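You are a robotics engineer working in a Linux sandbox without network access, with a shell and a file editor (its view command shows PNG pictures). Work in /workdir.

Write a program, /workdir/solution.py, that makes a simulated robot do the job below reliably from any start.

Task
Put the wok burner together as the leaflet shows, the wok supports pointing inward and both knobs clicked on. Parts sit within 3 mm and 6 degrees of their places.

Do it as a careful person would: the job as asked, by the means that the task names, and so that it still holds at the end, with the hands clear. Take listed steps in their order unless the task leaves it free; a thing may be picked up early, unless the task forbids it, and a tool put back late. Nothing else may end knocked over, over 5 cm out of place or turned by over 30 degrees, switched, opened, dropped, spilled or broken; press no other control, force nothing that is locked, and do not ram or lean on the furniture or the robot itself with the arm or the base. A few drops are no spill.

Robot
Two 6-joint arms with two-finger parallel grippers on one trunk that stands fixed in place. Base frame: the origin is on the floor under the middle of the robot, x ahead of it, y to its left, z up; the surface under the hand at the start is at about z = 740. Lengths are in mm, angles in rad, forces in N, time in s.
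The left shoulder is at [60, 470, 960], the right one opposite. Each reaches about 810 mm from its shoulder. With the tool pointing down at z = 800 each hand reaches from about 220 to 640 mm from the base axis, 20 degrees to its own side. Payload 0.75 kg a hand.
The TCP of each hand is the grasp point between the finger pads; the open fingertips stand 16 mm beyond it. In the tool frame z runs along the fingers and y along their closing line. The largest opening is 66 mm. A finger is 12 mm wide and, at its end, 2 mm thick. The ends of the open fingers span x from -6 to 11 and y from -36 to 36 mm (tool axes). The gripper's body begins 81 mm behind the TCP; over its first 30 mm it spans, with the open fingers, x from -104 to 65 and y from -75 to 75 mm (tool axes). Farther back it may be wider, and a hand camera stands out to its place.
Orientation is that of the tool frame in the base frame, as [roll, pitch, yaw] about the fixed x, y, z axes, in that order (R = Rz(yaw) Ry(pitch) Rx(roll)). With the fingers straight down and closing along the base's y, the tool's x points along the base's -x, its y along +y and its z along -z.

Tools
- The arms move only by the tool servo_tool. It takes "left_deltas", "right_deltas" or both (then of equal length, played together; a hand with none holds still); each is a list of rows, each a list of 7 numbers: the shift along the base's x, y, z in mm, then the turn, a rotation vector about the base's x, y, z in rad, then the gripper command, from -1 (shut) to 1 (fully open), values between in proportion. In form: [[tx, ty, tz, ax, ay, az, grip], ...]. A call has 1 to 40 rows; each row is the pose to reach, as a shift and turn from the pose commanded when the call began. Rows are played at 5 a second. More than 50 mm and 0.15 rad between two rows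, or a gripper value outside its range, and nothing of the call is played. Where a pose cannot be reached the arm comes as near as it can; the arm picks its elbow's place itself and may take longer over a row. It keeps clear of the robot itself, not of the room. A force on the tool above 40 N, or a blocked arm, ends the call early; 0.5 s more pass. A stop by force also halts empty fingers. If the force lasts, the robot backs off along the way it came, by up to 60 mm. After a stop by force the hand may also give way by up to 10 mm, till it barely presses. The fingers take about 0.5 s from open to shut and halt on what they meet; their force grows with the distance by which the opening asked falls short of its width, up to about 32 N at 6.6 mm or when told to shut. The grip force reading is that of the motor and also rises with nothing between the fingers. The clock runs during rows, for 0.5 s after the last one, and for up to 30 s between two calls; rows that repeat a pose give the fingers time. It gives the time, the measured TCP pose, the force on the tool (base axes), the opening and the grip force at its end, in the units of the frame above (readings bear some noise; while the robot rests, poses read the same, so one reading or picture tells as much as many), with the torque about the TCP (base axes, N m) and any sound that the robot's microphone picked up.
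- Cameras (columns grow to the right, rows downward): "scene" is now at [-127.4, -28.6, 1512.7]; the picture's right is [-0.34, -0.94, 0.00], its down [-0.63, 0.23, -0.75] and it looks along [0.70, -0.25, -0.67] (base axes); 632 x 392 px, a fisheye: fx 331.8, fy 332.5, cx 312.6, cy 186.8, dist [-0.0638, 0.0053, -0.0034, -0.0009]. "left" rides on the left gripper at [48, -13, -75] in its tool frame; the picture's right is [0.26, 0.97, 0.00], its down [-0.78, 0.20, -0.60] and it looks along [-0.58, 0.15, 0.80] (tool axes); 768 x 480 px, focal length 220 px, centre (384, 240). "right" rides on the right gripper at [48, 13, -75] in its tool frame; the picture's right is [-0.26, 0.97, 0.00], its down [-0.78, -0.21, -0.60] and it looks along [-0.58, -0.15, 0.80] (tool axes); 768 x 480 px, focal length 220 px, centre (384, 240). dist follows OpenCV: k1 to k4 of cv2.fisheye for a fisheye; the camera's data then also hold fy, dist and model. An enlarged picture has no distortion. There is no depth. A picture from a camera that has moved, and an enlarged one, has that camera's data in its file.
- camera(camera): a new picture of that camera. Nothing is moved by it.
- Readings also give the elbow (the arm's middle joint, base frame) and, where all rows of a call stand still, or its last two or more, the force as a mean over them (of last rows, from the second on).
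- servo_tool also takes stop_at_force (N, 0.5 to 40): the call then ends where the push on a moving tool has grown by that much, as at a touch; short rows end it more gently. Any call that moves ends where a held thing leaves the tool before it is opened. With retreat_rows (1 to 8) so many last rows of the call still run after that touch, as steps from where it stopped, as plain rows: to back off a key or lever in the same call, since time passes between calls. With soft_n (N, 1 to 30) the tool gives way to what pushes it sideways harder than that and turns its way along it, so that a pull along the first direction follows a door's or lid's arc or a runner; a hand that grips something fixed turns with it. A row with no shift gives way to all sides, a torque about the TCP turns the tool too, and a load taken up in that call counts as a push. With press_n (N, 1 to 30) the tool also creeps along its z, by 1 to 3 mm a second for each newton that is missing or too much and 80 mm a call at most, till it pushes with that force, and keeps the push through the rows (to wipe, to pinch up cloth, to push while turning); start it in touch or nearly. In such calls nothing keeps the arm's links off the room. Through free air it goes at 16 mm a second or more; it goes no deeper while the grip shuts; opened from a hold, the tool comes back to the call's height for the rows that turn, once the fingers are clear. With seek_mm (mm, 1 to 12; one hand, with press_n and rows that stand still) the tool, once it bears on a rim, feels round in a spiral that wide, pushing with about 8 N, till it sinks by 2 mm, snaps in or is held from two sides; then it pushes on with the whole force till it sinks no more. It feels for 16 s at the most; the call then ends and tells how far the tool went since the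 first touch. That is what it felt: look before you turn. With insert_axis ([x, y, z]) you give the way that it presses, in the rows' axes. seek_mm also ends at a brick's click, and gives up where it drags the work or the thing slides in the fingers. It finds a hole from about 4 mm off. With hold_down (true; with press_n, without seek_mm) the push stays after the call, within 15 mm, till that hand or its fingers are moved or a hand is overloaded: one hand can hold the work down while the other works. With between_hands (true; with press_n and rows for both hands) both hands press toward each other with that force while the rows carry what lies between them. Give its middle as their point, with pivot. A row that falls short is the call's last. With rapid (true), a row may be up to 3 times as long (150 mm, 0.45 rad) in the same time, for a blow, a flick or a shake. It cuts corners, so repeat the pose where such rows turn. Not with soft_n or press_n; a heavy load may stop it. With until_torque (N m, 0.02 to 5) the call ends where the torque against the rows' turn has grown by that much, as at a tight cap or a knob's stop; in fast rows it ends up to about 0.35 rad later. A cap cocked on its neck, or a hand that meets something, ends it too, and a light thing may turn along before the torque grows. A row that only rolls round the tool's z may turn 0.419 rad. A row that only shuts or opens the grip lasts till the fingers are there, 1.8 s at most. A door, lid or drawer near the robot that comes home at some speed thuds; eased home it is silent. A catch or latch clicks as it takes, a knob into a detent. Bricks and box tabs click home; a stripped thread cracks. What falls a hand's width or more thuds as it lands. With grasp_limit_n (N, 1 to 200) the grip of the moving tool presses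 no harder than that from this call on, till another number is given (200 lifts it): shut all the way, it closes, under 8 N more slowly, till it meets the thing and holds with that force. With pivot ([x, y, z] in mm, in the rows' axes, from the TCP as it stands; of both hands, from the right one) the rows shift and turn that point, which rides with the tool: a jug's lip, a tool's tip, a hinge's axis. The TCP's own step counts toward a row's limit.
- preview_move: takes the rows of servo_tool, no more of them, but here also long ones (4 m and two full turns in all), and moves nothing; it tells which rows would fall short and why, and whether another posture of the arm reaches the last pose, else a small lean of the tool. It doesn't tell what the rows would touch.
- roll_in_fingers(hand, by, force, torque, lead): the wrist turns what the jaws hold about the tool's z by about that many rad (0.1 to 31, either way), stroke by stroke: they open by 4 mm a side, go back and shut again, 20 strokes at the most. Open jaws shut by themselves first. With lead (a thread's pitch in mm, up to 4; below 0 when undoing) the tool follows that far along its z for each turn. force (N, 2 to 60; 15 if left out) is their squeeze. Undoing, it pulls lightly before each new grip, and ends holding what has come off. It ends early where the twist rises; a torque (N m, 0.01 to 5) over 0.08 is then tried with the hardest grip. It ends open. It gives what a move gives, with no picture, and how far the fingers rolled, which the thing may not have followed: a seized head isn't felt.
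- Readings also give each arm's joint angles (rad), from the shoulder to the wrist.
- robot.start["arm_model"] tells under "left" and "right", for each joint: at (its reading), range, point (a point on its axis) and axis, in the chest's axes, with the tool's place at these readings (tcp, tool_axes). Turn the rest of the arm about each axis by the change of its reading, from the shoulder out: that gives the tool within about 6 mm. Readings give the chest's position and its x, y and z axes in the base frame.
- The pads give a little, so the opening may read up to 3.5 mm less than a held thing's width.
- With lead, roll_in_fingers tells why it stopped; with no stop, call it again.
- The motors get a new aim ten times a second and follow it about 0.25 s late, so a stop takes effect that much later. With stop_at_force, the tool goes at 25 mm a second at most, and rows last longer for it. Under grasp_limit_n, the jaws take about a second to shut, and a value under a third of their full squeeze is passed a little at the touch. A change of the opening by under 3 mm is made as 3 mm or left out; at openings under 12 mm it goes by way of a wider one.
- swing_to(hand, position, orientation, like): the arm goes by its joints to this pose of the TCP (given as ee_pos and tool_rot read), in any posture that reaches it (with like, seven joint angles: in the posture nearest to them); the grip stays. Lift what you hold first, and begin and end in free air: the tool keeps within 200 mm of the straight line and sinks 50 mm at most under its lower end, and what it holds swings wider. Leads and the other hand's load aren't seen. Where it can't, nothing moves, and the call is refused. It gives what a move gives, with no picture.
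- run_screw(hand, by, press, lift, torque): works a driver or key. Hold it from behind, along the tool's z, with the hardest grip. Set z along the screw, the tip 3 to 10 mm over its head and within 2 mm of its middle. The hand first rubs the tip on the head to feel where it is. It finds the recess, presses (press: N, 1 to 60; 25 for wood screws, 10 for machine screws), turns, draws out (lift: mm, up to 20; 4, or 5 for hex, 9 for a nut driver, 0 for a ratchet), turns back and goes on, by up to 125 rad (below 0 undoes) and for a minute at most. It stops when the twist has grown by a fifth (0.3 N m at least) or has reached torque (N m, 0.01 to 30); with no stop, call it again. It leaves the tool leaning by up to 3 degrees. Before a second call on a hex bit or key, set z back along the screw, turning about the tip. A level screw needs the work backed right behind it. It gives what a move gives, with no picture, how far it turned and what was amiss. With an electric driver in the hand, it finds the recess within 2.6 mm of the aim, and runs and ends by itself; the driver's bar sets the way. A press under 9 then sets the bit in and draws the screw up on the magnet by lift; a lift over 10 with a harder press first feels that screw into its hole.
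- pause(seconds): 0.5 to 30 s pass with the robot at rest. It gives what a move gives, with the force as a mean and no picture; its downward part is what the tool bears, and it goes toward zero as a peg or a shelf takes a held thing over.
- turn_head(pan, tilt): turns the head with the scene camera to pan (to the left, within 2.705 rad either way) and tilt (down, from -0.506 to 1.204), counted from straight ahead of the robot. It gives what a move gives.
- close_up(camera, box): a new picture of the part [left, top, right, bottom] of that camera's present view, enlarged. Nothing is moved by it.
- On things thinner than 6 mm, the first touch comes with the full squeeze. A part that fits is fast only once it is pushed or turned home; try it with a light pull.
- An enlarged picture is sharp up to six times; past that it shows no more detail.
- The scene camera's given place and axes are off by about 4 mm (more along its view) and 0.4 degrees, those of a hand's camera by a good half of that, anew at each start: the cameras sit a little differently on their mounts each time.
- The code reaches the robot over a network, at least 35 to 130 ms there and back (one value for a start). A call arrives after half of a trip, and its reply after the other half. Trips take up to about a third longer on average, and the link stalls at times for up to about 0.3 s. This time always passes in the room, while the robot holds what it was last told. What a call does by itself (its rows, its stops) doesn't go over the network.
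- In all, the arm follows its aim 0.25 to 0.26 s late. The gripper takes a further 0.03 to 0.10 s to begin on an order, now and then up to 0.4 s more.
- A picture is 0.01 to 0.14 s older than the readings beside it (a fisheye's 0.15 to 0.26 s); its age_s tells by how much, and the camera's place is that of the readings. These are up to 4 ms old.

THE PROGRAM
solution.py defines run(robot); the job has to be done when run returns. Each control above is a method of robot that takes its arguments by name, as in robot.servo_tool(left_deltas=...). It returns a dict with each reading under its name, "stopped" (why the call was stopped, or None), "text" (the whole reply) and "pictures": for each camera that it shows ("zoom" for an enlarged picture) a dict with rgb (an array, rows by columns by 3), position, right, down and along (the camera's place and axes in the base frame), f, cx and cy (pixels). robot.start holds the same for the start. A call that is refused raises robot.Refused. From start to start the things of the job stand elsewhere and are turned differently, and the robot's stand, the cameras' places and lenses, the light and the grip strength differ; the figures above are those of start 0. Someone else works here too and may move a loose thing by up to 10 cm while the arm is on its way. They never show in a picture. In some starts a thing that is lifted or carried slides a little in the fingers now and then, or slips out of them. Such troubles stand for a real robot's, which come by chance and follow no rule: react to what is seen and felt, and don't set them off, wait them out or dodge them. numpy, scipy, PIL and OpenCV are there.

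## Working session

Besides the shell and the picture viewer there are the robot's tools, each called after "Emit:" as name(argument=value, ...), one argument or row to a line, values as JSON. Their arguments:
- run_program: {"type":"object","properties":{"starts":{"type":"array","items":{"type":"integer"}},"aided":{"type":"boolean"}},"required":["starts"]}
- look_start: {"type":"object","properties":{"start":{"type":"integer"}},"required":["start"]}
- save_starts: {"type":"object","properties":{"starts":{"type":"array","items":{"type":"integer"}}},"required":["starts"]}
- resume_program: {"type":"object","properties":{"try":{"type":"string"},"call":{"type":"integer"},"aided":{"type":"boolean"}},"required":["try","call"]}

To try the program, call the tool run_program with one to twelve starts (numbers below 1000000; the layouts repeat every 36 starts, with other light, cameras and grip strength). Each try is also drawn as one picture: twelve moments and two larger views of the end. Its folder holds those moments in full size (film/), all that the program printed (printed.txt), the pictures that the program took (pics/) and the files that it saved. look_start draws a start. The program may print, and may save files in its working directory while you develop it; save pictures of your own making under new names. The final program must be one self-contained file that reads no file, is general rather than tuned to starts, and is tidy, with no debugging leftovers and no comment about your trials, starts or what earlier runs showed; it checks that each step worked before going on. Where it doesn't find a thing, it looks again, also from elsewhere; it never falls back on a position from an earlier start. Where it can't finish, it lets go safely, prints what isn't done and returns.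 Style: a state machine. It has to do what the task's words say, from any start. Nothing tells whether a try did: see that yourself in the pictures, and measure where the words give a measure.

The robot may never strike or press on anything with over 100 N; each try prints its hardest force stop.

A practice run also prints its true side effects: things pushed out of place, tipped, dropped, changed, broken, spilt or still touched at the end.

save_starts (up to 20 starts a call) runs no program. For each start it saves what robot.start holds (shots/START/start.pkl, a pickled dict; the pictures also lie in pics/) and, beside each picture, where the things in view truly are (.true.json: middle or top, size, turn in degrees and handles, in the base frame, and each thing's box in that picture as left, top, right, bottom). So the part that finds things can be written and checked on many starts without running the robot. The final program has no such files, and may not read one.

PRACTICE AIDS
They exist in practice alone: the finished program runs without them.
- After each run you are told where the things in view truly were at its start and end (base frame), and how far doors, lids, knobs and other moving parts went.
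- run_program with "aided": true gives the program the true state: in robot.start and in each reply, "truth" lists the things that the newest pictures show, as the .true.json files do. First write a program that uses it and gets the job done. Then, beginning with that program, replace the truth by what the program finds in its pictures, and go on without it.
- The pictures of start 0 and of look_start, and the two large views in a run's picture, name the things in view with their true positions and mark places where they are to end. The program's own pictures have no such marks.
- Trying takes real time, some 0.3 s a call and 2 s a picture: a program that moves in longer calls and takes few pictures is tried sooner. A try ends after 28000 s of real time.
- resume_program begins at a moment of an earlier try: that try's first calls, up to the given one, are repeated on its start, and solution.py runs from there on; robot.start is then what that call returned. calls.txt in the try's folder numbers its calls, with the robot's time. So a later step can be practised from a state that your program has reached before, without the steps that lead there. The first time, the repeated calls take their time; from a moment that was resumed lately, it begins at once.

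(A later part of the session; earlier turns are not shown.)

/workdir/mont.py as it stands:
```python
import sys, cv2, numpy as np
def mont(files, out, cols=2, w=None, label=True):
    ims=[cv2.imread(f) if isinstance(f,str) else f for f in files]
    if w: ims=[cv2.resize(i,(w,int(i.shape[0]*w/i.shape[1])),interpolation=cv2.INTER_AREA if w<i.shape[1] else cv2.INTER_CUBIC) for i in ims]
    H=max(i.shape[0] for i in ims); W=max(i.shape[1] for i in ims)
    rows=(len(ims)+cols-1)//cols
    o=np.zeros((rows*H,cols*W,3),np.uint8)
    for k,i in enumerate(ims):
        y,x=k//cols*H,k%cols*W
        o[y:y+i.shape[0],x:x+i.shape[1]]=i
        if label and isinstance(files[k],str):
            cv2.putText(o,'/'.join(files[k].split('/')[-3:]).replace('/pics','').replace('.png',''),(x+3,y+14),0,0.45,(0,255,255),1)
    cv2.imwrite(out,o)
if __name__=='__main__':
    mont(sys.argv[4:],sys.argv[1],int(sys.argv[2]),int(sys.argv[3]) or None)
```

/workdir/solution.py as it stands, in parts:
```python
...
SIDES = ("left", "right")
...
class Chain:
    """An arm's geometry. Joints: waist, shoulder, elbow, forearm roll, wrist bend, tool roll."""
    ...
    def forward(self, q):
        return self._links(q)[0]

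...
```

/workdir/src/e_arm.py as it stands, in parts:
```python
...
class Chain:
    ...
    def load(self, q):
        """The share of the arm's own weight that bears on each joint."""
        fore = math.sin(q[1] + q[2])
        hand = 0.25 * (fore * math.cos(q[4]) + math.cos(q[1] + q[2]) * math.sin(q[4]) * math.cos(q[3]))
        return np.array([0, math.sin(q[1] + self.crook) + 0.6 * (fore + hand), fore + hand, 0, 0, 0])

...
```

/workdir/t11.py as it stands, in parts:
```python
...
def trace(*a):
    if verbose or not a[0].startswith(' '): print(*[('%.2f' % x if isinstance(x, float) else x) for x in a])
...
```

Emit:
run_program(
  starts=[1,3,4,5,8,10],
  aided=true,
)

```text
start 1: the program ran to its end; ended at 435 s after 208 calls; force stops 0; side effects: none; picture: runs/018_start1/film.png
truly, at the start (base frame, mm): enamel drip pan middle [569.0, -539.0, 749.0], turned 122.0 degrees; burner head middle [270.0, 51.0, 767.0], turned -80.0 degrees; small flame cap middle [233.0, -201.0, 752.0], turned -164.0 degrees; small flame cap middle [477.0, -319.0, 752.0], turned -128.0 degrees; small flame cap middle [394.0, -366.0, 752.0], turned 9.0 degrees; small flame cap middle [323.0, -452.0, 752.0], turned -103.0 degrees; small flame cap middle [227.0, -292.0, 752.0], turned 174.0 degrees; small flame cap middle [260.0, -457.0, 752.0], turned -176.0 degrees; large flame cap middle [311.0, -558.0, 752.0], turned -63.0 degrees; wind ring middle [478.0, 110.0, 770.0], turned 89.0 degrees; wok support middle [254.0, -529.0, 757.0], turned 88.0 degrees; wok support middle [302.0, -624.0, 757.0], turned -169.0 degrees; wok support middle [371.0, 261.0, 757.0], turned 9.0 degrees; wok support middle [599.0, 274.0, 757.0], turned 86.0 degrees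; red valve knob middle [455.0, 314.0, 751.0], turned -139.0 degrees; black valve knob middle [224.0, -105.0, 751.0], turned -171.0 degrees
truly, at the end (base frame, mm): enamel drip pan middle [406.0, -145.0, 773.0], turned 177.0 degrees; burner head middle [406.0, -144.0, 794.0], turned -90.0 degrees; small flame cap middle [233.0, -201.0, 752.0], turned -164.0 degrees; small flame cap middle [474.0, -297.0, 752.0], turned -165.0 degrees; small flame cap middle [394.0, -366.0, 752.0], turned 9.0 degrees; small flame cap middle [323.0, -452.0, 752.0], turned -103.0 degrees; small flame cap middle [227.0, -292.0, 752.0], turned 174.0 degrees; small flame cap middle [260.0, -457.0, 752.0], turned -176.0 degrees; large flame cap middle [406.0, -144.0, 818.0], turned -3.0 degrees; wind ring middle [478.0, 110.0, 770.0], turned 89.0 degrees; wok support middle [254.0, -529.0, 757.0], turned 88.0 degrees; wok support middle [302.0, -624.0, 757.0], turned -169.0 degrees; wok support middle [371.0, 261.0, 757.0], turned 9.0 degrees; wok support middle [599.0, 274.0, 757.0], turned 86.0 degrees; red valve knob middle [455.0, 314.0, 751.0], turned -139.0 degrees; black valve knob middle [224.0, -105.0, 751.0], turned -171.0 degrees
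not done: 6 x small cap
not done: 1 x wind ring
not done: 4 x wok support
not done: 1 x red knob
not done: 1 x black knob

start 3: the program ran to its end; ended at 672 s after 429 calls; force stops 0; side effects: none; picture: runs/018_start3/film.png
truly, at the start (base frame, mm): enamel drip pan middle [619.0, -253.0, 749.0], turned -83.0 degrees; burner head middle [412.0, 225.0, 767.0], turned -101.0 degrees; small flame cap middle [465.0, -354.0, 752.0], turned -138.0 degrees; small flame cap middle [488.0, -523.0, 752.0], turned 156.0 degrees; small flame cap middle [436.0, -254.0, 752.0], turned -112.0 degrees; small flame cap middle [365.0, -191.0, 752.0], turned -2.0 degrees; small flame cap middle [392.0, -374.0, 752.0], turned 18.0 degrees; small flame cap middle [317.0, -49.0, 752.0], turned -55.0 degrees; large flame cap middle [416.0, -488.0, 752.0], turned 150.0 degrees; wind ring middle [593.0, 213.0, 770.0], turned -102.0 degrees; wok support middle [551.0, -435.0, 757.0], turned -94.0 degrees; wok support middle [665.0, -409.0, 757.0], turned 20.0 degrees; wok support middle [395.0, 380.0, 757.0], turned -133.0 degrees; wok support middle [488.0, 381.0, 757.0], turned 107.0 degrees; red valve knob middle [388.0, 102.0, 751.0], turned -8.0 degrees; black valve knob middle [647.0, 406.0, 751.0], turned -121.0 degrees
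truly, at the end (base frame, mm): enamel drip pan middle [506.0, -45.0, 773.0], turned -64.0 degrees; burner head middle [506.0, -46.0, 794.0], turned -29.0 degrees; small flame cap middle [465.0, -23.0, 818.0], turned -65.0 degrees; small flame cap middle [505.0, 0.0, 818.0], turned -69.0 degrees; small flame cap middle [546.0, -67.0, 818.0], turned -80.0 degrees; small flame cap middle [507.0, -92.0, 818.0], turned 79.0 degrees; small flame cap middle [466.0, -69.0, 818.0], turned 135.0 degrees; small flame cap middle [545.0, -22.0, 818.0], turned -19.0 degrees; large flame cap middle [505.0, -46.0, 818.0], turned -100.0 degrees; wind ring middle [507.0, -46.0, 794.0], turned -172.0 degrees; wok support middle [433.0, -118.0, 827.0], turned -135.0 degrees; wok support middle [579.0, -117.0, 827.0], turned -45.0 degrees; wok support middle [578.0, 28.0, 827.0], turned 44.0 degrees; wok support middle [433.0, 28.0, 827.0], turned 135.0 degrees; red valve knob middle [382.0, -11.0, 782.0], turned 32.0 degrees; black valve knob middle [382.0, -79.0, 782.0], turned -171.0 degrees

start 4: the program ran to its end; ended at 847 s after 566 calls; force stops 0; side effects: none; picture: runs/018_start4/film.png
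truly, at the start (base frame, mm): enamel drip pan middle [576.0, -464.0, 749.0], turned 2.0 degrees; burner head middle [264.0, 171.0, 767.0], turned 126.0 degrees; small flame cap middle [384.0, -299.0, 752.0], turned 114.0 degrees; small flame cap middle [293.0, -449.0, 752.0], turned -141.0 degrees; small flame cap middle [304.0, -217.0, 752.0], turned 56.0 degrees; small flame cap middle [229.0, 29.0, 752.0], turned 155.0 degrees; small flame cap middle [392.0, -218.0, 752.0], turned -38.0 degrees; small flame cap middle [495.0, -259.0, 752.0], turned 5.0 degrees; large flame cap middle [268.0, -366.0, 752.0], turned -13.0 degrees; wind ring middle [449.0, 198.0, 770.0], turned -92.0 degrees; wok support middle [412.0, -515.0, 757.0], turned 7.0 degrees; wok support middle [388.0, -421.0, 757.0], turned -59.0 degrees; wok support middle [589.0, 354.0, 757.0], turned -72.0 degrees; wok support middle [392.0, 413.0, 757.0], turned -50.0 degrees; red valve knob middle [260.0, 318.0, 751.0], turned 30.0 degrees; black valve knob middle [624.0, 216.0, 751.0], turned -1.0 degrees
truly, at the end (base frame, mm): enamel drip pan middle [407.0, -45.0, 773.0], turned 51.0 degrees; burner head middle [406.0, -45.0, 794.0], turned -150.0 degrees; small flame cap middle [446.0, -68.0, 818.0], turned 93.0 degrees; small flame cap middle [367.0, -68.0, 818.0], turned -90.0 degrees; small flame cap middle [406.0, -92.0, 818.0], turned 62.0 degrees; small flame cap middle [406.0, 0.0, 818.0], turned -96.0 degrees; small flame cap middle [366.0, -23.0, 818.0], turned 97.0 degrees; small flame cap middle [446.0, -22.0, 818.0], turned 35.0 degrees; large flame cap middle [406.0, -46.0, 818.0], turned 92.0 degrees; wind ring middle [407.0, -46.0, 794.0], turned -121.0 degrees; wok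 support middle [333.0, -118.0, 827.0], turned -135.0 degrees; wok support middle [513.0, -153.0, 827.0], turned 133.0 degrees; wok support middle [479.0, 28.0, 827.0], turned 44.0 degrees; wok support middle [334.0, 28.0, 827.0], turned 135.0 degrees; red valve knob middle [282.0, -11.0, 782.0], turned -82.0 degrees; black valve knob middle [282.0, -79.0, 782.0], turned -20.0 degrees

start 5: the program ran to its end; ended at 116 s after 76 calls; force stops 8, the hardest at 40 N; side effects: burner head is still touched; picture: runs/018_start5/film.png
truly, at the start (base frame, mm): enamel drip pan middle [479.0, -324.0, 749.0], turned -86.0 degrees; burner head middle [279.0, 147.0, 767.0], turned 88.0 degrees; small flame cap middle [240.0, -362.0, 752.0], turned 67.0 degrees; small flame cap middle [310.0, -479.0, 752.0], turned -134.0 degrees; small flame cap middle [282.0, -277.0, 752.0], turned -28.0 degrees; small flame cap middle [325.0, 49.0, 752.0], turned 47.0 degrees; small flame cap middle [512.0, -550.0, 752.0], turned -145.0 degrees; small flame cap middle [218.0, -174.0, 752.0], turned -127.0 degrees; large flame cap middle [387.0, -501.0, 752.0], turned -157.0 degrees; wind ring middle [496.0, 127.0, 770.0], turned -99.0 degrees; wok support middle [345.0, -398.0, 757.0], turned -79.0 degrees; wok support middle [586.0, -485.0, 757.0], turned -79.0 degrees; wok support middle [668.0, 195.0, 757.0], turned 178.0 degrees; wok support middle [479.0, 289.0, 757.0], turned 2.0 degrees; red valve knob middle [513.0, 363.0, 751.0], turned 25.0 degrees; black valve knob middle [359.0, 250.0, 751.0], turned -174.0 degrees
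truly, at the end (base frame, mm): enamel drip pan middle [406.0, -96.0, 773.0], turned -91.0 degrees; burner head middle [420.0, -38.0, 811.0], turned 31.0 degrees; small flame cap middle [240.0, -362.0, 752.0], turned 67.0 degrees; small flame cap middle [310.0, -479.0, 752.0], turned -134.0 degrees; small flame cap middle [282.0, -277.0, 752.0], turned -28.0 degrees; small flame cap middle [325.0, 49.0, 752.0], turned 47.0 degrees; small flame cap middle [512.0, -550.0, 752.0], turned -145.0 degrees; small flame cap middle [218.0, -174.0, 752.0], turned -127.0 degrees; large flame cap middle [387.0, -501.0, 752.0], turned -157.0 degrees; wind ring middle [496.0, 127.0, 770.0], turned -99.0 degrees; wok support middle [345.0, -398.0, 757.0], turned -79.0 degrees; wok support middle [668.0, 195.0, 757.0], turned 178.0 degrees; wok support middle [479.0, 289.0, 757.0], turned 2.0 degrees; red valve knob middle [513.0, 363.0, 751.0], turned 25.0 degrees; black valve knob middle [359.0, 250.0, 751.0], turned -174.0 degrees; burner frame middle [390.0, -96.0, 785.0], turned -90.0 degrees
not done: 1 x burner head
not done: 1 x large cap
not done: 6 x small cap
not done: 1 x wind ring
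not done: 4 x wok support
not done: 1 x red knob
not done: 1 x black knob

start 8: the program ran to its end; ended at 648 s after 443 calls; force stops 0; side effects: none; picture: runs/018_start8/film.png
truly, at the start (base frame, mm): enamel drip pan middle [529.0, -209.0, 749.0], turned -96.0 degrees; burner head middle [379.0, 257.0, 767.0], turned -179.0 degrees; small flame cap middle [280.0, -1.0, 752.0], turned -118.0 degrees; small flame cap middle [401.0, -245.0, 752.0], turned 106.0 degrees; small flame cap middle [352.0, -216.0, 752.0], turned -139.0 degrees; small flame cap middle [339.0, -146.0, 752.0], turned -152.0 degrees; small flame cap middle [377.0, -446.0, 752.0], turned 77.0 degrees; large flame cap middle [482.0, -389.0, 752.0], turned 179.0 degrees; wind ring middle [574.0, 335.0, 770.0], turned 178.0 degrees; wok support middle [362.0, -310.0, 757.0], turned -153.0 degrees; wok support middle [603.0, -340.0, 757.0], turned -23.0 degrees; wok support middle [398.0, 452.0, 757.0], turned -141.0 degrees; wok support middle [652.0, 490.0, 757.0], turned -26.0 degrees; red valve knob middle [339.0, 367.0, 751.0], turned 84.0 degrees; black valve knob middle [425.0, 369.0, 751.0], turned -114.0 degrees; burner frame middle [440.0, 5.0, 785.0], turned -90.0 degrees
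truly, at the end (base frame, mm): enamel drip pan middle [456.0, 6.0, 773.0], turned -92.0 degrees; burner head middle [456.0, 5.0, 794.0], turned -149.0 degrees; small flame cap middle [417.0, -19.0, 819.0], turned -82.0 degrees; small flame cap middle [456.0, 51.0, 818.0], turned -147.0 degrees; small flame cap middle [416.0, 27.0, 819.0], turned -46.0 degrees; small flame cap middle [497.0, -17.0, 818.0], turned -47.0 degrees; small flame cap middle [458.0, -41.0, 818.0], turned -112.0 degrees; small flame cap middle [496.0, 29.0, 818.0], turned 33.0 degrees; large flame cap middle [457.0, 5.0, 818.0], turned -73.0 degrees; wind ring middle [455.0, 4.0, 794.0], turned 152.0 degrees; wok support middle [383.0, -68.0, 827.0], turned -135.0 degrees; wok support middle [528.0, -67.0, 827.0], turned -44.0 degrees; wok support middle [383.0, 77.0, 827.0], turned 135.0 degrees; wok support middle [528.0, 78.0, 827.0], turned 45.0 degrees; red valve knob middle [339.0, 367.0, 751.0], turned 84.0 degrees; black valve knob middle [425.0, 369.0, 751.0], turned -114.0 degrees
not done: 1 x wok support
not done: 1 x red knob
not done: 1 x black knob

start 10: the program ran to its end; ended at 114 s after 77 calls; force stops 8, the hardest at 40 N; side effects: burner head is still touched; picture: runs/018_start10/film.png
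truly, at the start (base frame, mm): enamel drip pan middle [529.0, -313.0, 749.0], turned -88.0 degrees; burner head middle [355.0, 107.0, 767.0], turned -90.0 degrees; small flame cap middle [352.0, -262.0, 752.0], turned 95.0 degrees; small flame cap middle [386.0, -313.0, 752.0], turned -81.0 degrees; small flame cap middle [557.0, -495.0, 752.0], turned -24.0 degrees; small flame cap middle [342.0, -441.0, 752.0], turned 99.0 degrees; small flame cap middle [263.0, -297.0, 752.0], turned -62.0 degrees; large flame cap middle [714.0, -442.0, 752.0], turned -151.0 degrees; wind ring middle [541.0, 119.0, 770.0], turned -91.0 degrees; wok support middle [442.0, -490.0, 757.0], turned -56.0 degrees; wok support middle [544.0, -557.0, 757.0], turned -7.0 degrees; wok support middle [545.0, 401.0, 757.0], turned 23.0 degrees; wok support middle [487.0, 291.0, 757.0], turned -7.0 degrees; red valve knob middle [386.0, 329.0, 751.0], turned -113.0 degrees; black valve knob middle [265.0, 15.0, 751.0], turned -92.0 degrees; burner frame middle [440.0, -95.0, 785.0], turned -90.0 degrees
truly, at the end (base frame, mm): enamel drip pan middle [457.0, -95.0, 773.0], turned -74.0 degrees; burner head middle [440.0, -109.0, 818.0], turned -83.0 degrees; small flame cap middle [352.0, -262.0, 752.0], turned 95.0 degrees; small flame cap middle [386.0, -313.0, 752.0], turned -81.0 degrees; small flame cap middle [557.0, -495.0, 752.0], turned -24.0 degrees; small flame cap middle [342.0, -441.0, 752.0], turned 99.0 degrees; small flame cap middle [263.0, -297.0, 752.0], turned -62.0 degrees; small flame cap middle [672.0, -504.0, 752.0], turned 124.0 degrees; large flame cap middle [714.0, -442.0, 752.0], turned -151.0 degrees; wind ring middle [541.0, 119.0, 770.0], turned -91.0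 degrees; wok support middle [544.0, -557.0, 757.0], turned -7.0 degrees; wok support middle [545.0, 401.0, 757.0], turned 23.0 degrees; wok support middle [487.0, 291.0, 757.0], turned -7.0 degrees; red valve knob middle [386.0, 329.0, 751.0], turned -113.0 degrees; black valve knob middle [265.0, 15.0, 751.0], turned -92.0 degrees; burner frame middle [440.0, -95.0, 785.0], turned -90.0 degrees
not done: 1 x burner head
not done: 1 x large cap
not done: 6 x small cap
not done: 1 x wind ring
not done: 4 x wok support
not done: 1 x red knob
not done: 1 x black knob
```

```bash
cd /workdir; cat > tr.sh <<'EOF'
#!/bin/bash
# compact trace: one line per part
for r in "$@"; do echo; echo -n "#### $r"; grep -v -E "assembly|  frame|  head|sighting|^roll call|^lower |^at grasp|^push" runs/$r/trace.txt | sed -E 's/ +/ /g; s/\[ /[/g; s/ \]/]/g' | awk '
/^==/{printf "\n%s", $0; next}
/^calibrate/{printf " %s", $3; next}
/^look around/{printf " | around"; next}
/^look/{printf " L%s", $2; if($2<0.5) printf "%s",$NF; next}
/^ hold/{if($2<0.55) printf " h%s%s",$2,$NF; next}
/^carry/{printf " c%s", $3; next}
/^line up/{printf " ^"; next}
/^lowered/{printf " v%s,%s,%s", $2,$3,$4; next}
/^placed/{printf " P%s %s,%s,%s %s", $2,$3,$4,$5,$NF; next}
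{printf " | %s", substr($0,1,200)}' | tr -d '[]' | sed 's/ spot None//; s/ 0\./ ./g; s/L0\./L./g; s/h0\./h./g'; done; echo
EOF
./tr.sh 018_start5 018_start10 018_start1 | cut -c1-900
```

```text
#### 018_start5 | frame .65 408.8 -99.4 .16 | leaflet .75 228.7 -22.9 1.57 #1 .77 .90 .92 .89
== drip pan right 479.6 -324.4 seat 0 lean 21.56 cost .16 L.92 L.93 c0.05 ^ ^ v0.1,1.,0.7 P0.91 -0.2,0.9,0.2 #16
== burner head right 283.8 140.3 seat 0 lean 25.00 cost 1.45 L.90 L.91 | BLOCKED grip fell short c0.13 | !! stops so far: 2, the hardest at 40 N stopped in row 3 (right hand): the force on the tool passed its limit at 40 N (the readings are from after the stop); the commanded pose is now the measured one | BLOCKED carry stopped in row 3 (right hand): the force on the tool passed its limit at 40 N (the readings are from after the stop); the commanded pose is now the measured one c0.13 | !! stops so far: 3, the hardest at 40 N stopped in row 3 (right hand): the force on the tool passed its limit at 40 N (the readings are from after the stop); the commanded pose is now the measured one | BLOCKED carry stopped in row 3 (right hand): the force on the tool passed its limit at 40 N (the readings are from after the stop); the commanded pose is now the measured one c0.13 | !! stops so far: 4, the
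#### 018_start10 | frame .92 456.9 -100.4 .01 | leaflet .51 251. 18.2 -2.04 #1 .80 .82 .86 .86
== drip pan right 529.1 -318.3 seat 0 lean 21.56 cost .16 L.91 L.94 c0.06 ^ ^ v0.4,0.1,0.3 P0.89 .4,-0.1,0.4 #16
== burner head right 356.6 102. seat 0 lean 25.00 cost 1.29 L.89 L.90 | BLOCKED grip fell short c0.08 | !! stops so far: 2, the hardest at 40 N stopped in row 4 (right hand): the force on the tool passed its limit at 40 N (the readings are from after the stop); the commanded pose is now the measured one | BLOCKED carry stopped in row 4 (right hand): the force on the tool passed its limit at 40 N (the readings are from after the stop); the commanded pose is now the measured one c0.08 | !! stops so far: 3, the hardest at 40 N stopped in row 3 (right hand): the force on the tool passed its limit at 40 N (the readings are from after the stop); the commanded pose is now the measured one | BLOCKED carry stopped in row 3 (right hand): the force on the tool passed its limit at 40 N (the readings are from after the stop); the commanded pose is now the measured one c0.08 | !! stops so far: 4, the 
#### 018_start1 | frame .91 411.3 -137.9 .40 | leaflet .69 225.4 102.4 -3.98 #1 .87 .87 .82 .82 | around
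== drip pan right 575.5 -529. seat 0 lean 21.56 cost .20 L.80 L.85 c0.61 ^ ^ ^ ^ v0.1,0.3,2.8 P0.82 -0.3,0.4,0.4 #19
== burner head right 274.7 56.9 seat 0 lean 10.00 cost .91 L.88 L.87 c0.00 ^ ^ v0.6,0.4,0.4 P0.91 .6,0.4,0.4 #27
== large cap right 317.7 -548.8 seat 0 lean 5.00 cost .46 L.77 L.74 c0.00 ^ ^ v0.2,0.1,1. |  searched .00 .07 P0.80 -0.2,0.4,0.1 #35
== small cap right 482.8 -310.9 seat 5 lean 5.00 cost .17 L.84 L.82 c0.19 | !! stopped in row 4 (right hand): the held thing left the tool; the commanded pose is now the measured one | BLOCKED carry stopped in row 4 (right hand): the held thing left the tool; the commanded pose is now the measured one | DROP OUT gap .00 | LOST | around | around
== small cap right 479.9 -289.5 seat 5 lean 5.00 cost .17 |  searched .25 .35 L.00#44 | LOST | around | around
== small cap right 479.9 -289.7 seat 5 lean 5.00 cost .17 |  searched .24 .34 L.00#50 | LOST | around | around
== small cap right 479.4 -289.3 seat 5 lean 5.00 cost .17 |  searched .25 .35 L.00#56 | LOST | around | around
== small cap right 479.9 -289.9 seat 5 lean 5.00 cost .17 |  searched .26 .35 L.00#62 | LOST | around | around
== small cap right 478.6 -289.7 seat 5 lean 5.00 cost .17 |  searched .24 .34 L.00#68 | LOST | around | around
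== small cap right 479.3 -289.6 seat 5 lean 5.00 cost .17 |  searched .24 .35 L.00#74 | LOST | around | around
== small cap right 480.7 -289.8 seat 5 lean 5.00 cost .17 |  searched .24 .35 L.00#80 | LOST | around | around
```

```bash
cd /workdir; grep -A14 "== burner head" runs/018_start10/trace.txt | cut -c1-200; tail -30 runs/018_start10/calls.txt | head -5 | cut -c1-300; sed -n 38,52p runs/018_start10/calls.txt | cut -c1-260; ls runs/018_start1/v | sed -n 35,48p; python3 mont.py v/m.png 2 700 runs/018_start10/v/017*.jpg runs/018_start10/v/018*.jpg runs/018_start1/v/038*.jpg runs/018_start1/v/044*.jpg
```

```text
== burner head right [356.6 102. ] seat 0 spot None lean 25.00 cost 1.29
look 0.89 [2.  1.5 0. ] [-3.4 -1.5 42.3] [   1.8  -10.5   21.1  -13.4  -15.4 -124.8] #17
look 0.90 [-0. -0.  0.] [ 0.8  0.9 19.3] [   1.9   -9.7   20.7  -13.4  -16.2 -124.9] #18
at grasp [ 0.7 -0.5 -1.1]
BLOCKED grip fell short
carry cost 0.08
!! stops so far: 2, the hardest at 40 N stopped in row 4 (right hand): the force on the tool passed its limit at 40 N (the readings are from after the stop); the commanded pose is now the measured one
BLOCKED carry stopped in row 4 (right hand): the force on the tool passed its limit at 40 N (the readings are from after the stop); the commanded pose is now the measured one
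carry cost 0.08
!! stops so far: 3, the hardest at 40 N stopped in row 3 (right hand): the force on the tool passed its limit at 40 N (the readings are from after the stop); the commanded pose is now the measured one
BLOCKED carry stopped in row 3 (right hand): the force on the tool passed its limit at 40 N (the readings are from after the stop); the commanded pose is now the measured one
carry cost 0.08
!! stops so far: 4, the hardest at 40 N stopped in row 3 (right hand): the force on the tool passed its limit at 40 N (the readings are from after the stop); the commanded pose is now the measured one
BLOCKED carry stopped in row 3 (right hand): the force on the tool passed its limit at 40 N (the readings are from after the stop); the commanded pose is now the measured one
PUT ASIDE [316.8 109.5]
44 72.9 s servo_tool
45 72.9 s camera
46 79.5 s servo_tool
47 79.5 s close_up
48 81.6 s servo_tool
38 64.8 s servo_tool
39 64.8 s close_up
40 66.4 s servo_tool
41 68.4 s servo_tool
42 68.4 s camera
43 68.7 s close_up
44 72.9 s servo_tool
45 72.9 s camera
46 79.5 s servo_tool
47 79.5 s close_up
48 81.6 s servo_tool
49 81.6 s close_up
50 83.3 s servo_tool
51 84.6 s servo_tool
52 86.4 s servo_tool
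035_placed.jpg
036_look.jpg
037_look.jpg
038_hold.jpg
039_survey.jpg
040_survey.jpg
041_survey.jpg
042_around.jpg
043_around.jpg
044_look.jpg
045_survey.jpg
046_survey.jpg
047_survey.jpg
048_around.jpg
```

View /workdir/v/m.png

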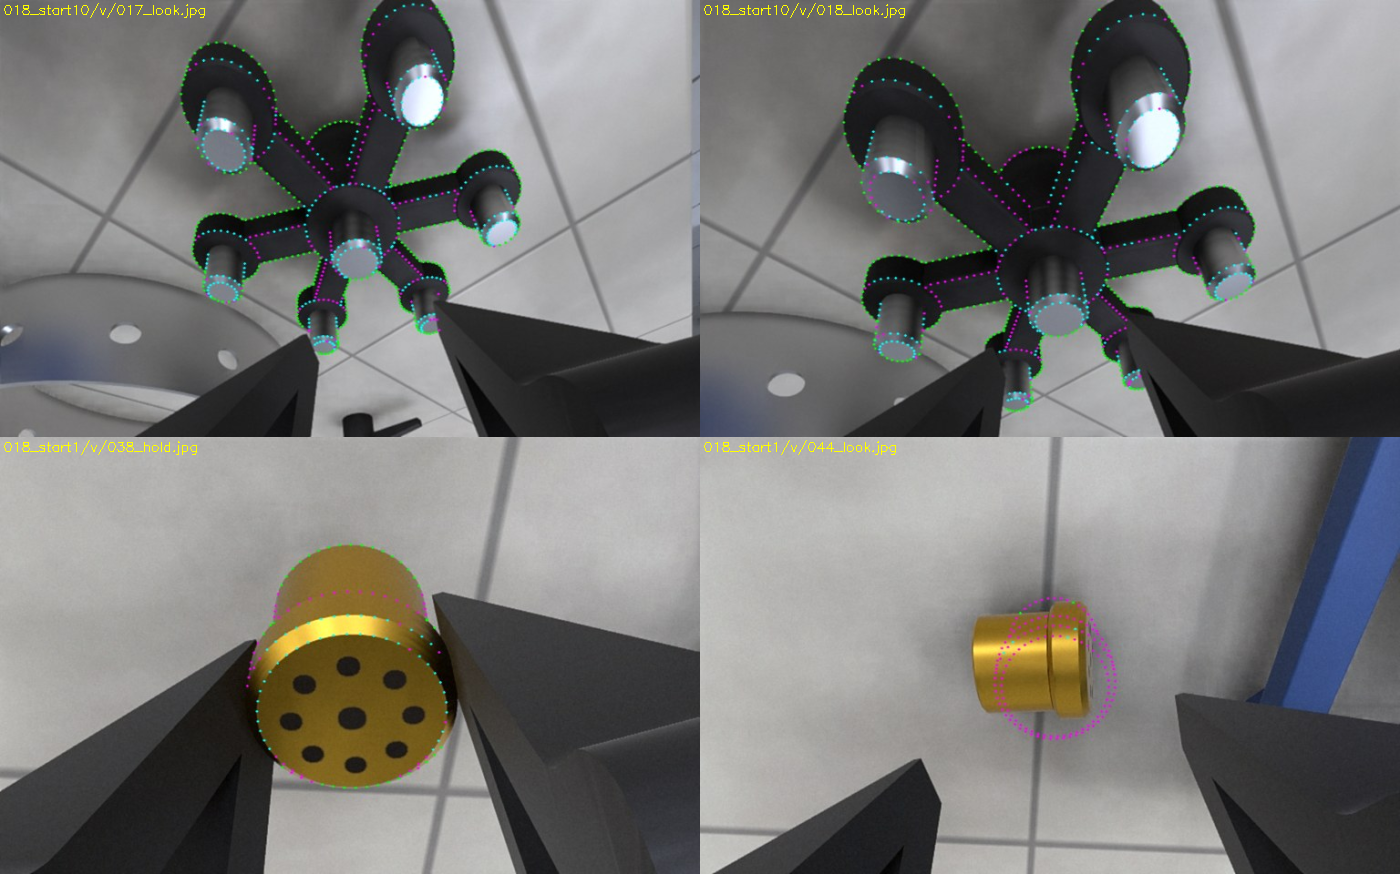

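```bash
cd /workdir; python3 - <<'EOF'
import pickle, numpy as np
np.set_printoptions(precision=3, suppress=True, linewidth=200)
L=pickle.load(open('runs/018_start10/log.pkl','rb'))
for m in L['moves'][-8:]:
    print(m['by'], m['rows']); print('  start',m['start']); print('  aim  ',m['aim']); print('  end  ',m['end']); print('  cmd  ',m['cmd'], m['burden'])
import pickle
s=pickle.load(open('shots/10/start.pkl','rb'))
print(s['arm_model']['right']['range'])
EOF
sed -n 50,77p runs/018_start10/calls.txt | tr '\n' ';'; grep -c . runs/018_start10/printed.txt
```

```text
['nudge', 'lower', 'run'] 6
  start [ 0.467  0.774  1.291  0.465  1.055 -0.177]
  aim   [ 0.466  0.794  1.296  0.469  1.035 -0.187]
  end   [ 0.464  0.794  1.294  0.476  1.037 -0.191]
  cmd   [ 0.463  0.786  1.294  0.481  1.031 -0.188] (1.0, array([ 4.658, 68.061, 39.524]))
['nudge', 'lower', 'run'] 6
  start [ 0.464  0.794  1.294  0.476  1.037 -0.191]
  aim   [ 0.466  0.814  1.298  0.476  1.015 -0.199]
  end   [ 0.466  0.81   1.3    0.477  1.015 -0.198]
  cmd   [ 0.469  0.806  1.297  0.481  1.011 -0.2  ] (1.0, array([ 4.658, 68.061, 39.524]))
['follow', 'glide', 'let_go'] 7
  start [ 0.471  0.807  1.302  0.485  1.016 -0.201]
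  aim   [ 0.438  0.741  1.272  0.461  1.114 -0.183]
  end   [ 0.438  0.741  1.277  0.461  1.109 -0.184]
  cmd   [ 0.435  0.693  1.258  0.458  1.118 -0.18 ] (0.0, array([0., 0., 0.]))
['follow', 'park', 'take_stock'] 15
  start [ 0.438  0.744  1.271  0.46   1.115 -0.182]
  aim   [-0.057 -0.636  2.195  0.026  1.414  0.068]
  end   [-0.066 -0.624  2.197  0.03   1.405  0.061]
  cmd   [-0.06  -0.65   2.196  0.024  1.419  0.071] (0.0, array([0., 0., 0.]))
['follow', 'travel', 'approach'] 23
  start [-0.066 -0.624  2.197  0.03   1.405  0.061]
  aim   [1.085 0.898 0.938 0.045 0.876 0.061]
  end   [1.085 0.889 0.955 0.043 0.867 0.072]
  cmd   [1.088 0.891 0.922 0.047 0.872 0.071] (0.0, array([0., 0., 0.]))
['follow', 'glide', 'approach'] 5
  start [1.085 0.895 0.943 0.045 0.873 0.071]
  aim   [1.082 0.941 0.935 0.045 0.836 0.054]
  end   [1.081 0.939 0.938 0.046 0.834 0.056]
  cmd   [1.079 0.934 0.92  0.047 0.831 0.051] (0.0, array([0., 0., 0.]))
['follow', 'glide', 'approach'] 4
  start [1.081 0.944 0.927 0.046 0.841 0.056]
  aim   [1.082 0.966 0.943 0.045 0.804 0.054]
  end   [1.081 0.966 0.947 0.043 0.803 0.052]
  cmd   [1.085 0.96  0.944 0.043 0.799 0.051] (0.0, array([0., 0., 0.]))
['follow', 'glide', 'grip'] 6
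  start [1.083 0.967 0.948 0.043 0.802 0.05 ]
  aim   [1.083 0.921 0.932 0.041 0.864 0.052]
  end   [1.085 0.964 0.933 0.04  0.865 0.058]
  cmd   [1.085 0.858 0.914 0.04  0.864 0.055] (1.8, array([10.205,  0.077, 29.039]))
[[-3.05433, 3.05433], [-1.81514, 1.22173], [0.0, 0.0], [0.03491, 3.10669], [-3.05433, 3.05433], [-1.8326, 2.19911], [-3.05433, 3.05433]]
50 83.3 s servo_tool;51 84.6 s servo_tool;52 86.4 s servo_tool;53 88.1 s servo_tool;54 88.9 s swing_to;55 90.3 s servo_tool;56 92.5 s servo_tool;57 93.3 s swing_to;58 94.5 s servo_tool;59 96.6 s servo_tool;60 97.5 s swing_to;61 98.6 s servo_tool;62 100.7 s servo_tool;63 102.1 s swing_to;64 103.2 s servo_tool;65 104.2 s servo_tool;66 105.5 s swing_to;67 106.7 s servo_tool;68 107.6 s servo_tool;69 109.0 s swing_to;70 110.0 s servo_tool;71 111.1 s servo_tool;72 112.5 s swing_to;73 113.5 s servo_tool;7
```

View /workdir/runs/018_start10/film.png

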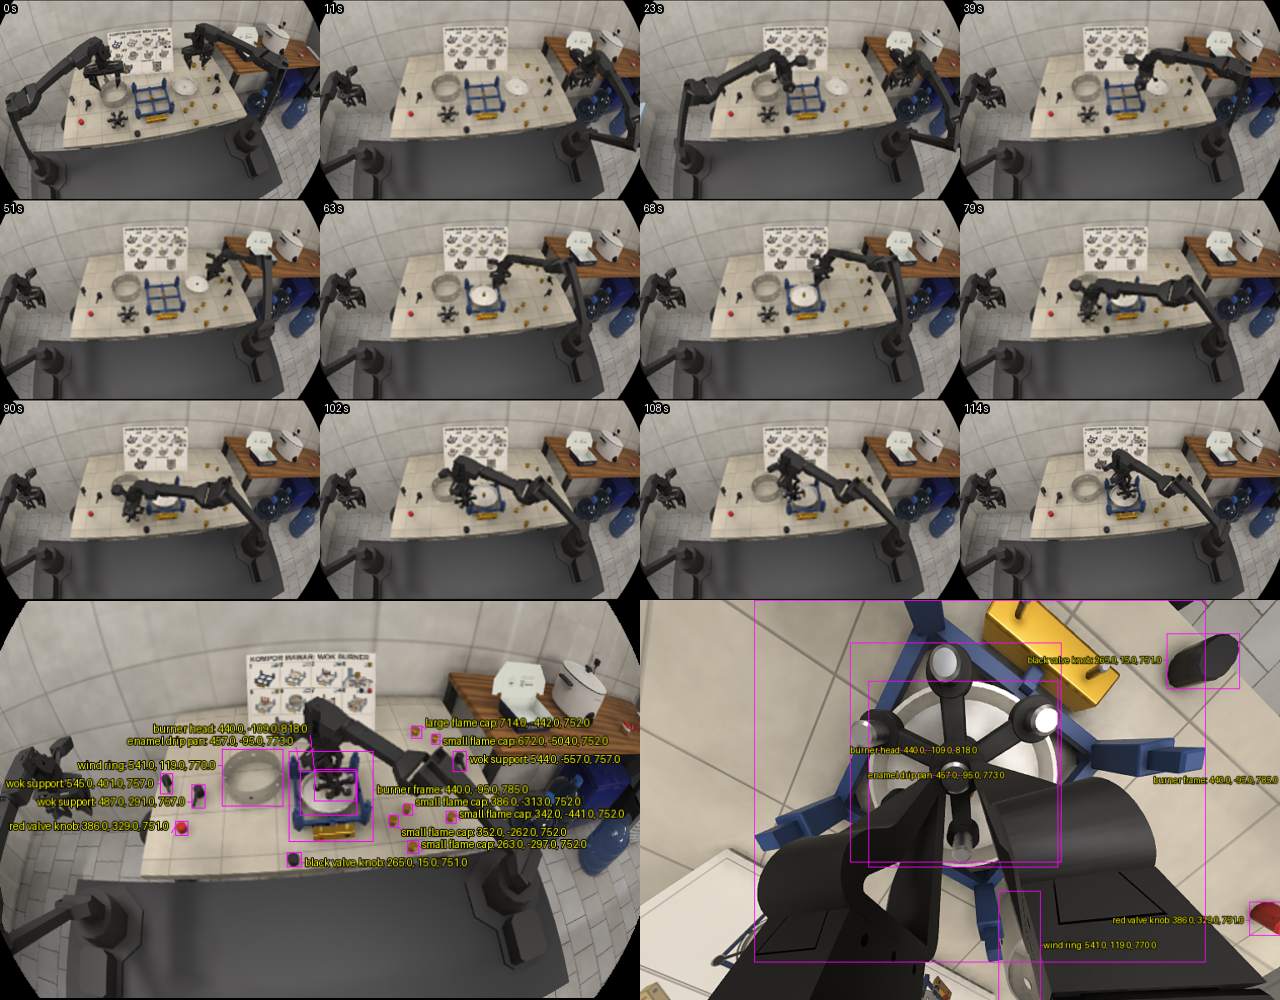

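```bash
cd /workdir; cat > an10.py <<'EOF'
import pickle, numpy as np, glob, sys
exec(open('solution.py').read())
np.set_printoptions(precision=3, suppress=True, linewidth=200)
s=pickle.load(open('shots/10/start.pkl','rb'))
ch={k:Chain(s,k) for k in SIDES}
rows=[]
for f in sorted(glob.glob('runs/01[0-9]_*/log.pkl')):
    L=pickle.load(open(f,'rb'))
    for m in L['moves']:
        if m['aim'][1]<m['start'][1]-0.02:
            c=ch[m['side']]; q=m['end']; T=c.forward(q); r=np.hypot(*(T[:2,3]-c.shoulder[:2]))
            rows.append((c.load(q)[1], r, m['burden'][0], q[1]-m['cmd'][1], q[1]-m['aim'][1], q[1], f.split('/')[1], m['by'][2]))
rows.sort(key=lambda r:-r[0])
for r in rows[:28]: print('load %.2f r %.0f w %.1f lag %.3f short %.3f q %.2f %s %s'%r)
print()
for r in [r for r in rows if r[2]>1.2][:40]: print('load %.2f r %.0f w %.1f lag %.3f short %.3f q %.2f %s %s'%r)
EOF
python3 an10.py
```

```text
Traceback (most recent call last):
  File "/workdir/an10.py", line 9, in <module>
    for m in L['moves']:
             ~^^^^^^^^^
TypeError: list indices must be integers or slices, not str
```

```bash
cd /workdir; sed -i "s/    for m in L\['moves'\]:/    for m in (L['moves'] if isinstance(L,dict) else []):/" an10.py; python3 an10.py
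```

```text
Traceback (most recent call last):
  File "/workdir/an10.py", line 9, in <module>
    for m in (L['moves'] if isinstance(L,dict) else []):
              ~^^^^^^^^^
KeyError: 'moves'
```

```bash
cd /workdir; sed -i "s/L\['moves'\] if/L.get('moves',[]) if/" an10.py; python3 an10.py
```

```text
load 1.60 r 680 w 0.0 lag 0.061 short 0.006 q 1.03 018_start3 let_go
load 1.58 r 649 w 1.8 lag 0.107 short 0.042 q 1.03 018_start5 grip
load 1.58 r 672 w 0.1 lag 0.059 short 0.004 q 1.02 015_start4 grip
load 1.57 r 620 w 0.1 lag 0.051 short -0.003 q 1.07 018_start4 grip
load 1.56 r 681 w 0.0 lag 0.056 short 0.002 q 0.90 018_start3 let_go
load 1.55 r 614 w 0.7 lag 0.059 short 0.001 q 1.05 018_start8 grip
load 1.55 r 660 w 0.1 lag 0.044 short -0.010 q 0.95 016_start4 grip
load 1.54 r 634 w 0.7 lag 0.054 short -0.003 q 1.00 018_start3 grip
load 1.54 r 662 w 0.0 lag 0.060 short 0.007 q 0.89 012_start9 let_go
load 1.54 r 630 w 0.0 lag 0.052 short -0.002 q 0.94 018_start8 let_go
load 1.54 r 639 w 1.8 lag 0.106 short 0.043 q 0.96 018_start10 grip
load 1.54 r 664 w 0.0 lag 0.057 short 0.003 q 0.87 018_start8 let_go
load 1.53 r 661 w 0.0 lag 0.053 short 0.000 q 0.86 018_start3 let_go
load 1.53 r 639 w 0.0 lag 0.054 short 0.001 q 0.91 018_start3 let_go
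load 1.53 r 639 w 0.0 lag 0.058 short 0.004 q 0.90 018_start3 press
load 1.53 r 658 w 0.0 lag 0.062 short 0.009 q 0.86 012_start8 let_go
load 1.52 r 660 w 0.0 lag 0.061 short 0.009 q 0.85 012_start9 let_go
load 1.52 r 638 w 0.1 lag 0.052 short -0.004 q 0.90 017_start3 lower
load 1.52 r 637 w 0.1 lag 0.056 short 0.002 q 0.90 017_start3 lower
load 1.52 r 638 w 0.0 lag 0.052 short -0.001 q 0.89 017_start3 lower
load 1.52 r 636 w 0.1 lag 0.052 short -0.004 q 0.90 017_start3 lower
load 1.52 r 635 w 0.0 lag 0.049 short -0.004 q 0.89 017_start3 lower
load 1.52 r 633 w 0.7 lag 0.018 short 0.008 q 0.88 018_start3 carry
load 1.52 r 636 w 0.1 lag 0.051 short -0.005 q 0.90 017_start3 lower
load 1.52 r 657 w 0.0 lag 0.053 short 0.000 q 0.83 018_start8 let_go
load 1.52 r 636 w 0.1 lag 0.049 short -0.004 q 0.90 017_start3 lower
load 1.51 r 637 w 0.1 lag 0.058 short 0.005 q 0.89 017_start3 lower
load 1.51 r 632 w 0.0 lag 0.057 short 0.004 q 0.87 012_start8 let_go

load 1.58 r 649 w 1.8 lag 0.107 short 0.042 q 1.03 018_start5 grip
load 1.54 r 639 w 1.8 lag 0.106 short 0.043 q 0.96 018_start10 grip
load 1.43 r 608 w 1.5 lag 0.060 short 0.003 q 0.77 018_start3 grip
load 1.40 r 563 w 1.8 lag 0.064 short 0.006 q 0.77 018_start1 grip
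load 1.37 r 580 w 1.5 lag 0.008 short -0.005 q 0.68 012_start9 carry
load 1.36 r 561 w 1.5 lag 0.059 short 0.003 q 0.74 012_start9 grip
load 1.35 r 565 w 1.5 lag 0.059 short 0.005 q 0.70 012_start9 grip
load 1.30 r 523 w 1.5 lag 0.057 short 0.004 q 0.66 018_start8 grip
load 1.28 r 528 w 1.5 lag 0.057 short 0.004 q 0.63 012_start8 grip
load 1.22 r 501 w 1.5 lag 0.051 short 0.001 q 0.62 012_start8 grip
load 1.21 r 495 w 1.5 lag 0.053 short 0.003 q 0.61 012_start4 grip
load 1.15 r 479 w 1.8 lag 0.011 short 0.001 q 0.44 018_start1 carry
load 1.13 r 460 w 1.5 lag 0.050 short 0.003 q 0.48 018_start4 grip
load 1.12 r 427 w 1.8 lag 0.050 short 0.002 q 0.55 018_start3 grip
load 1.00 r 422 w 2.5 lag 0.052 short 0.005 q 0.40 012_start9 grip
load 0.91 r 378 w 1.8 lag 0.047 short 0.006 q 0.29 018_start8 grip
load 0.91 r 380 w 2.5 lag 0.050 short 0.007 q 0.30 012_start8 grip
load 0.90 r 356 w 2.5 lag 0.046 short 0.004 q 0.33 012_start4 grip
load 0.86 r 356 w 1.8 lag 0.045 short 0.006 q 0.27 018_start4 grip
```

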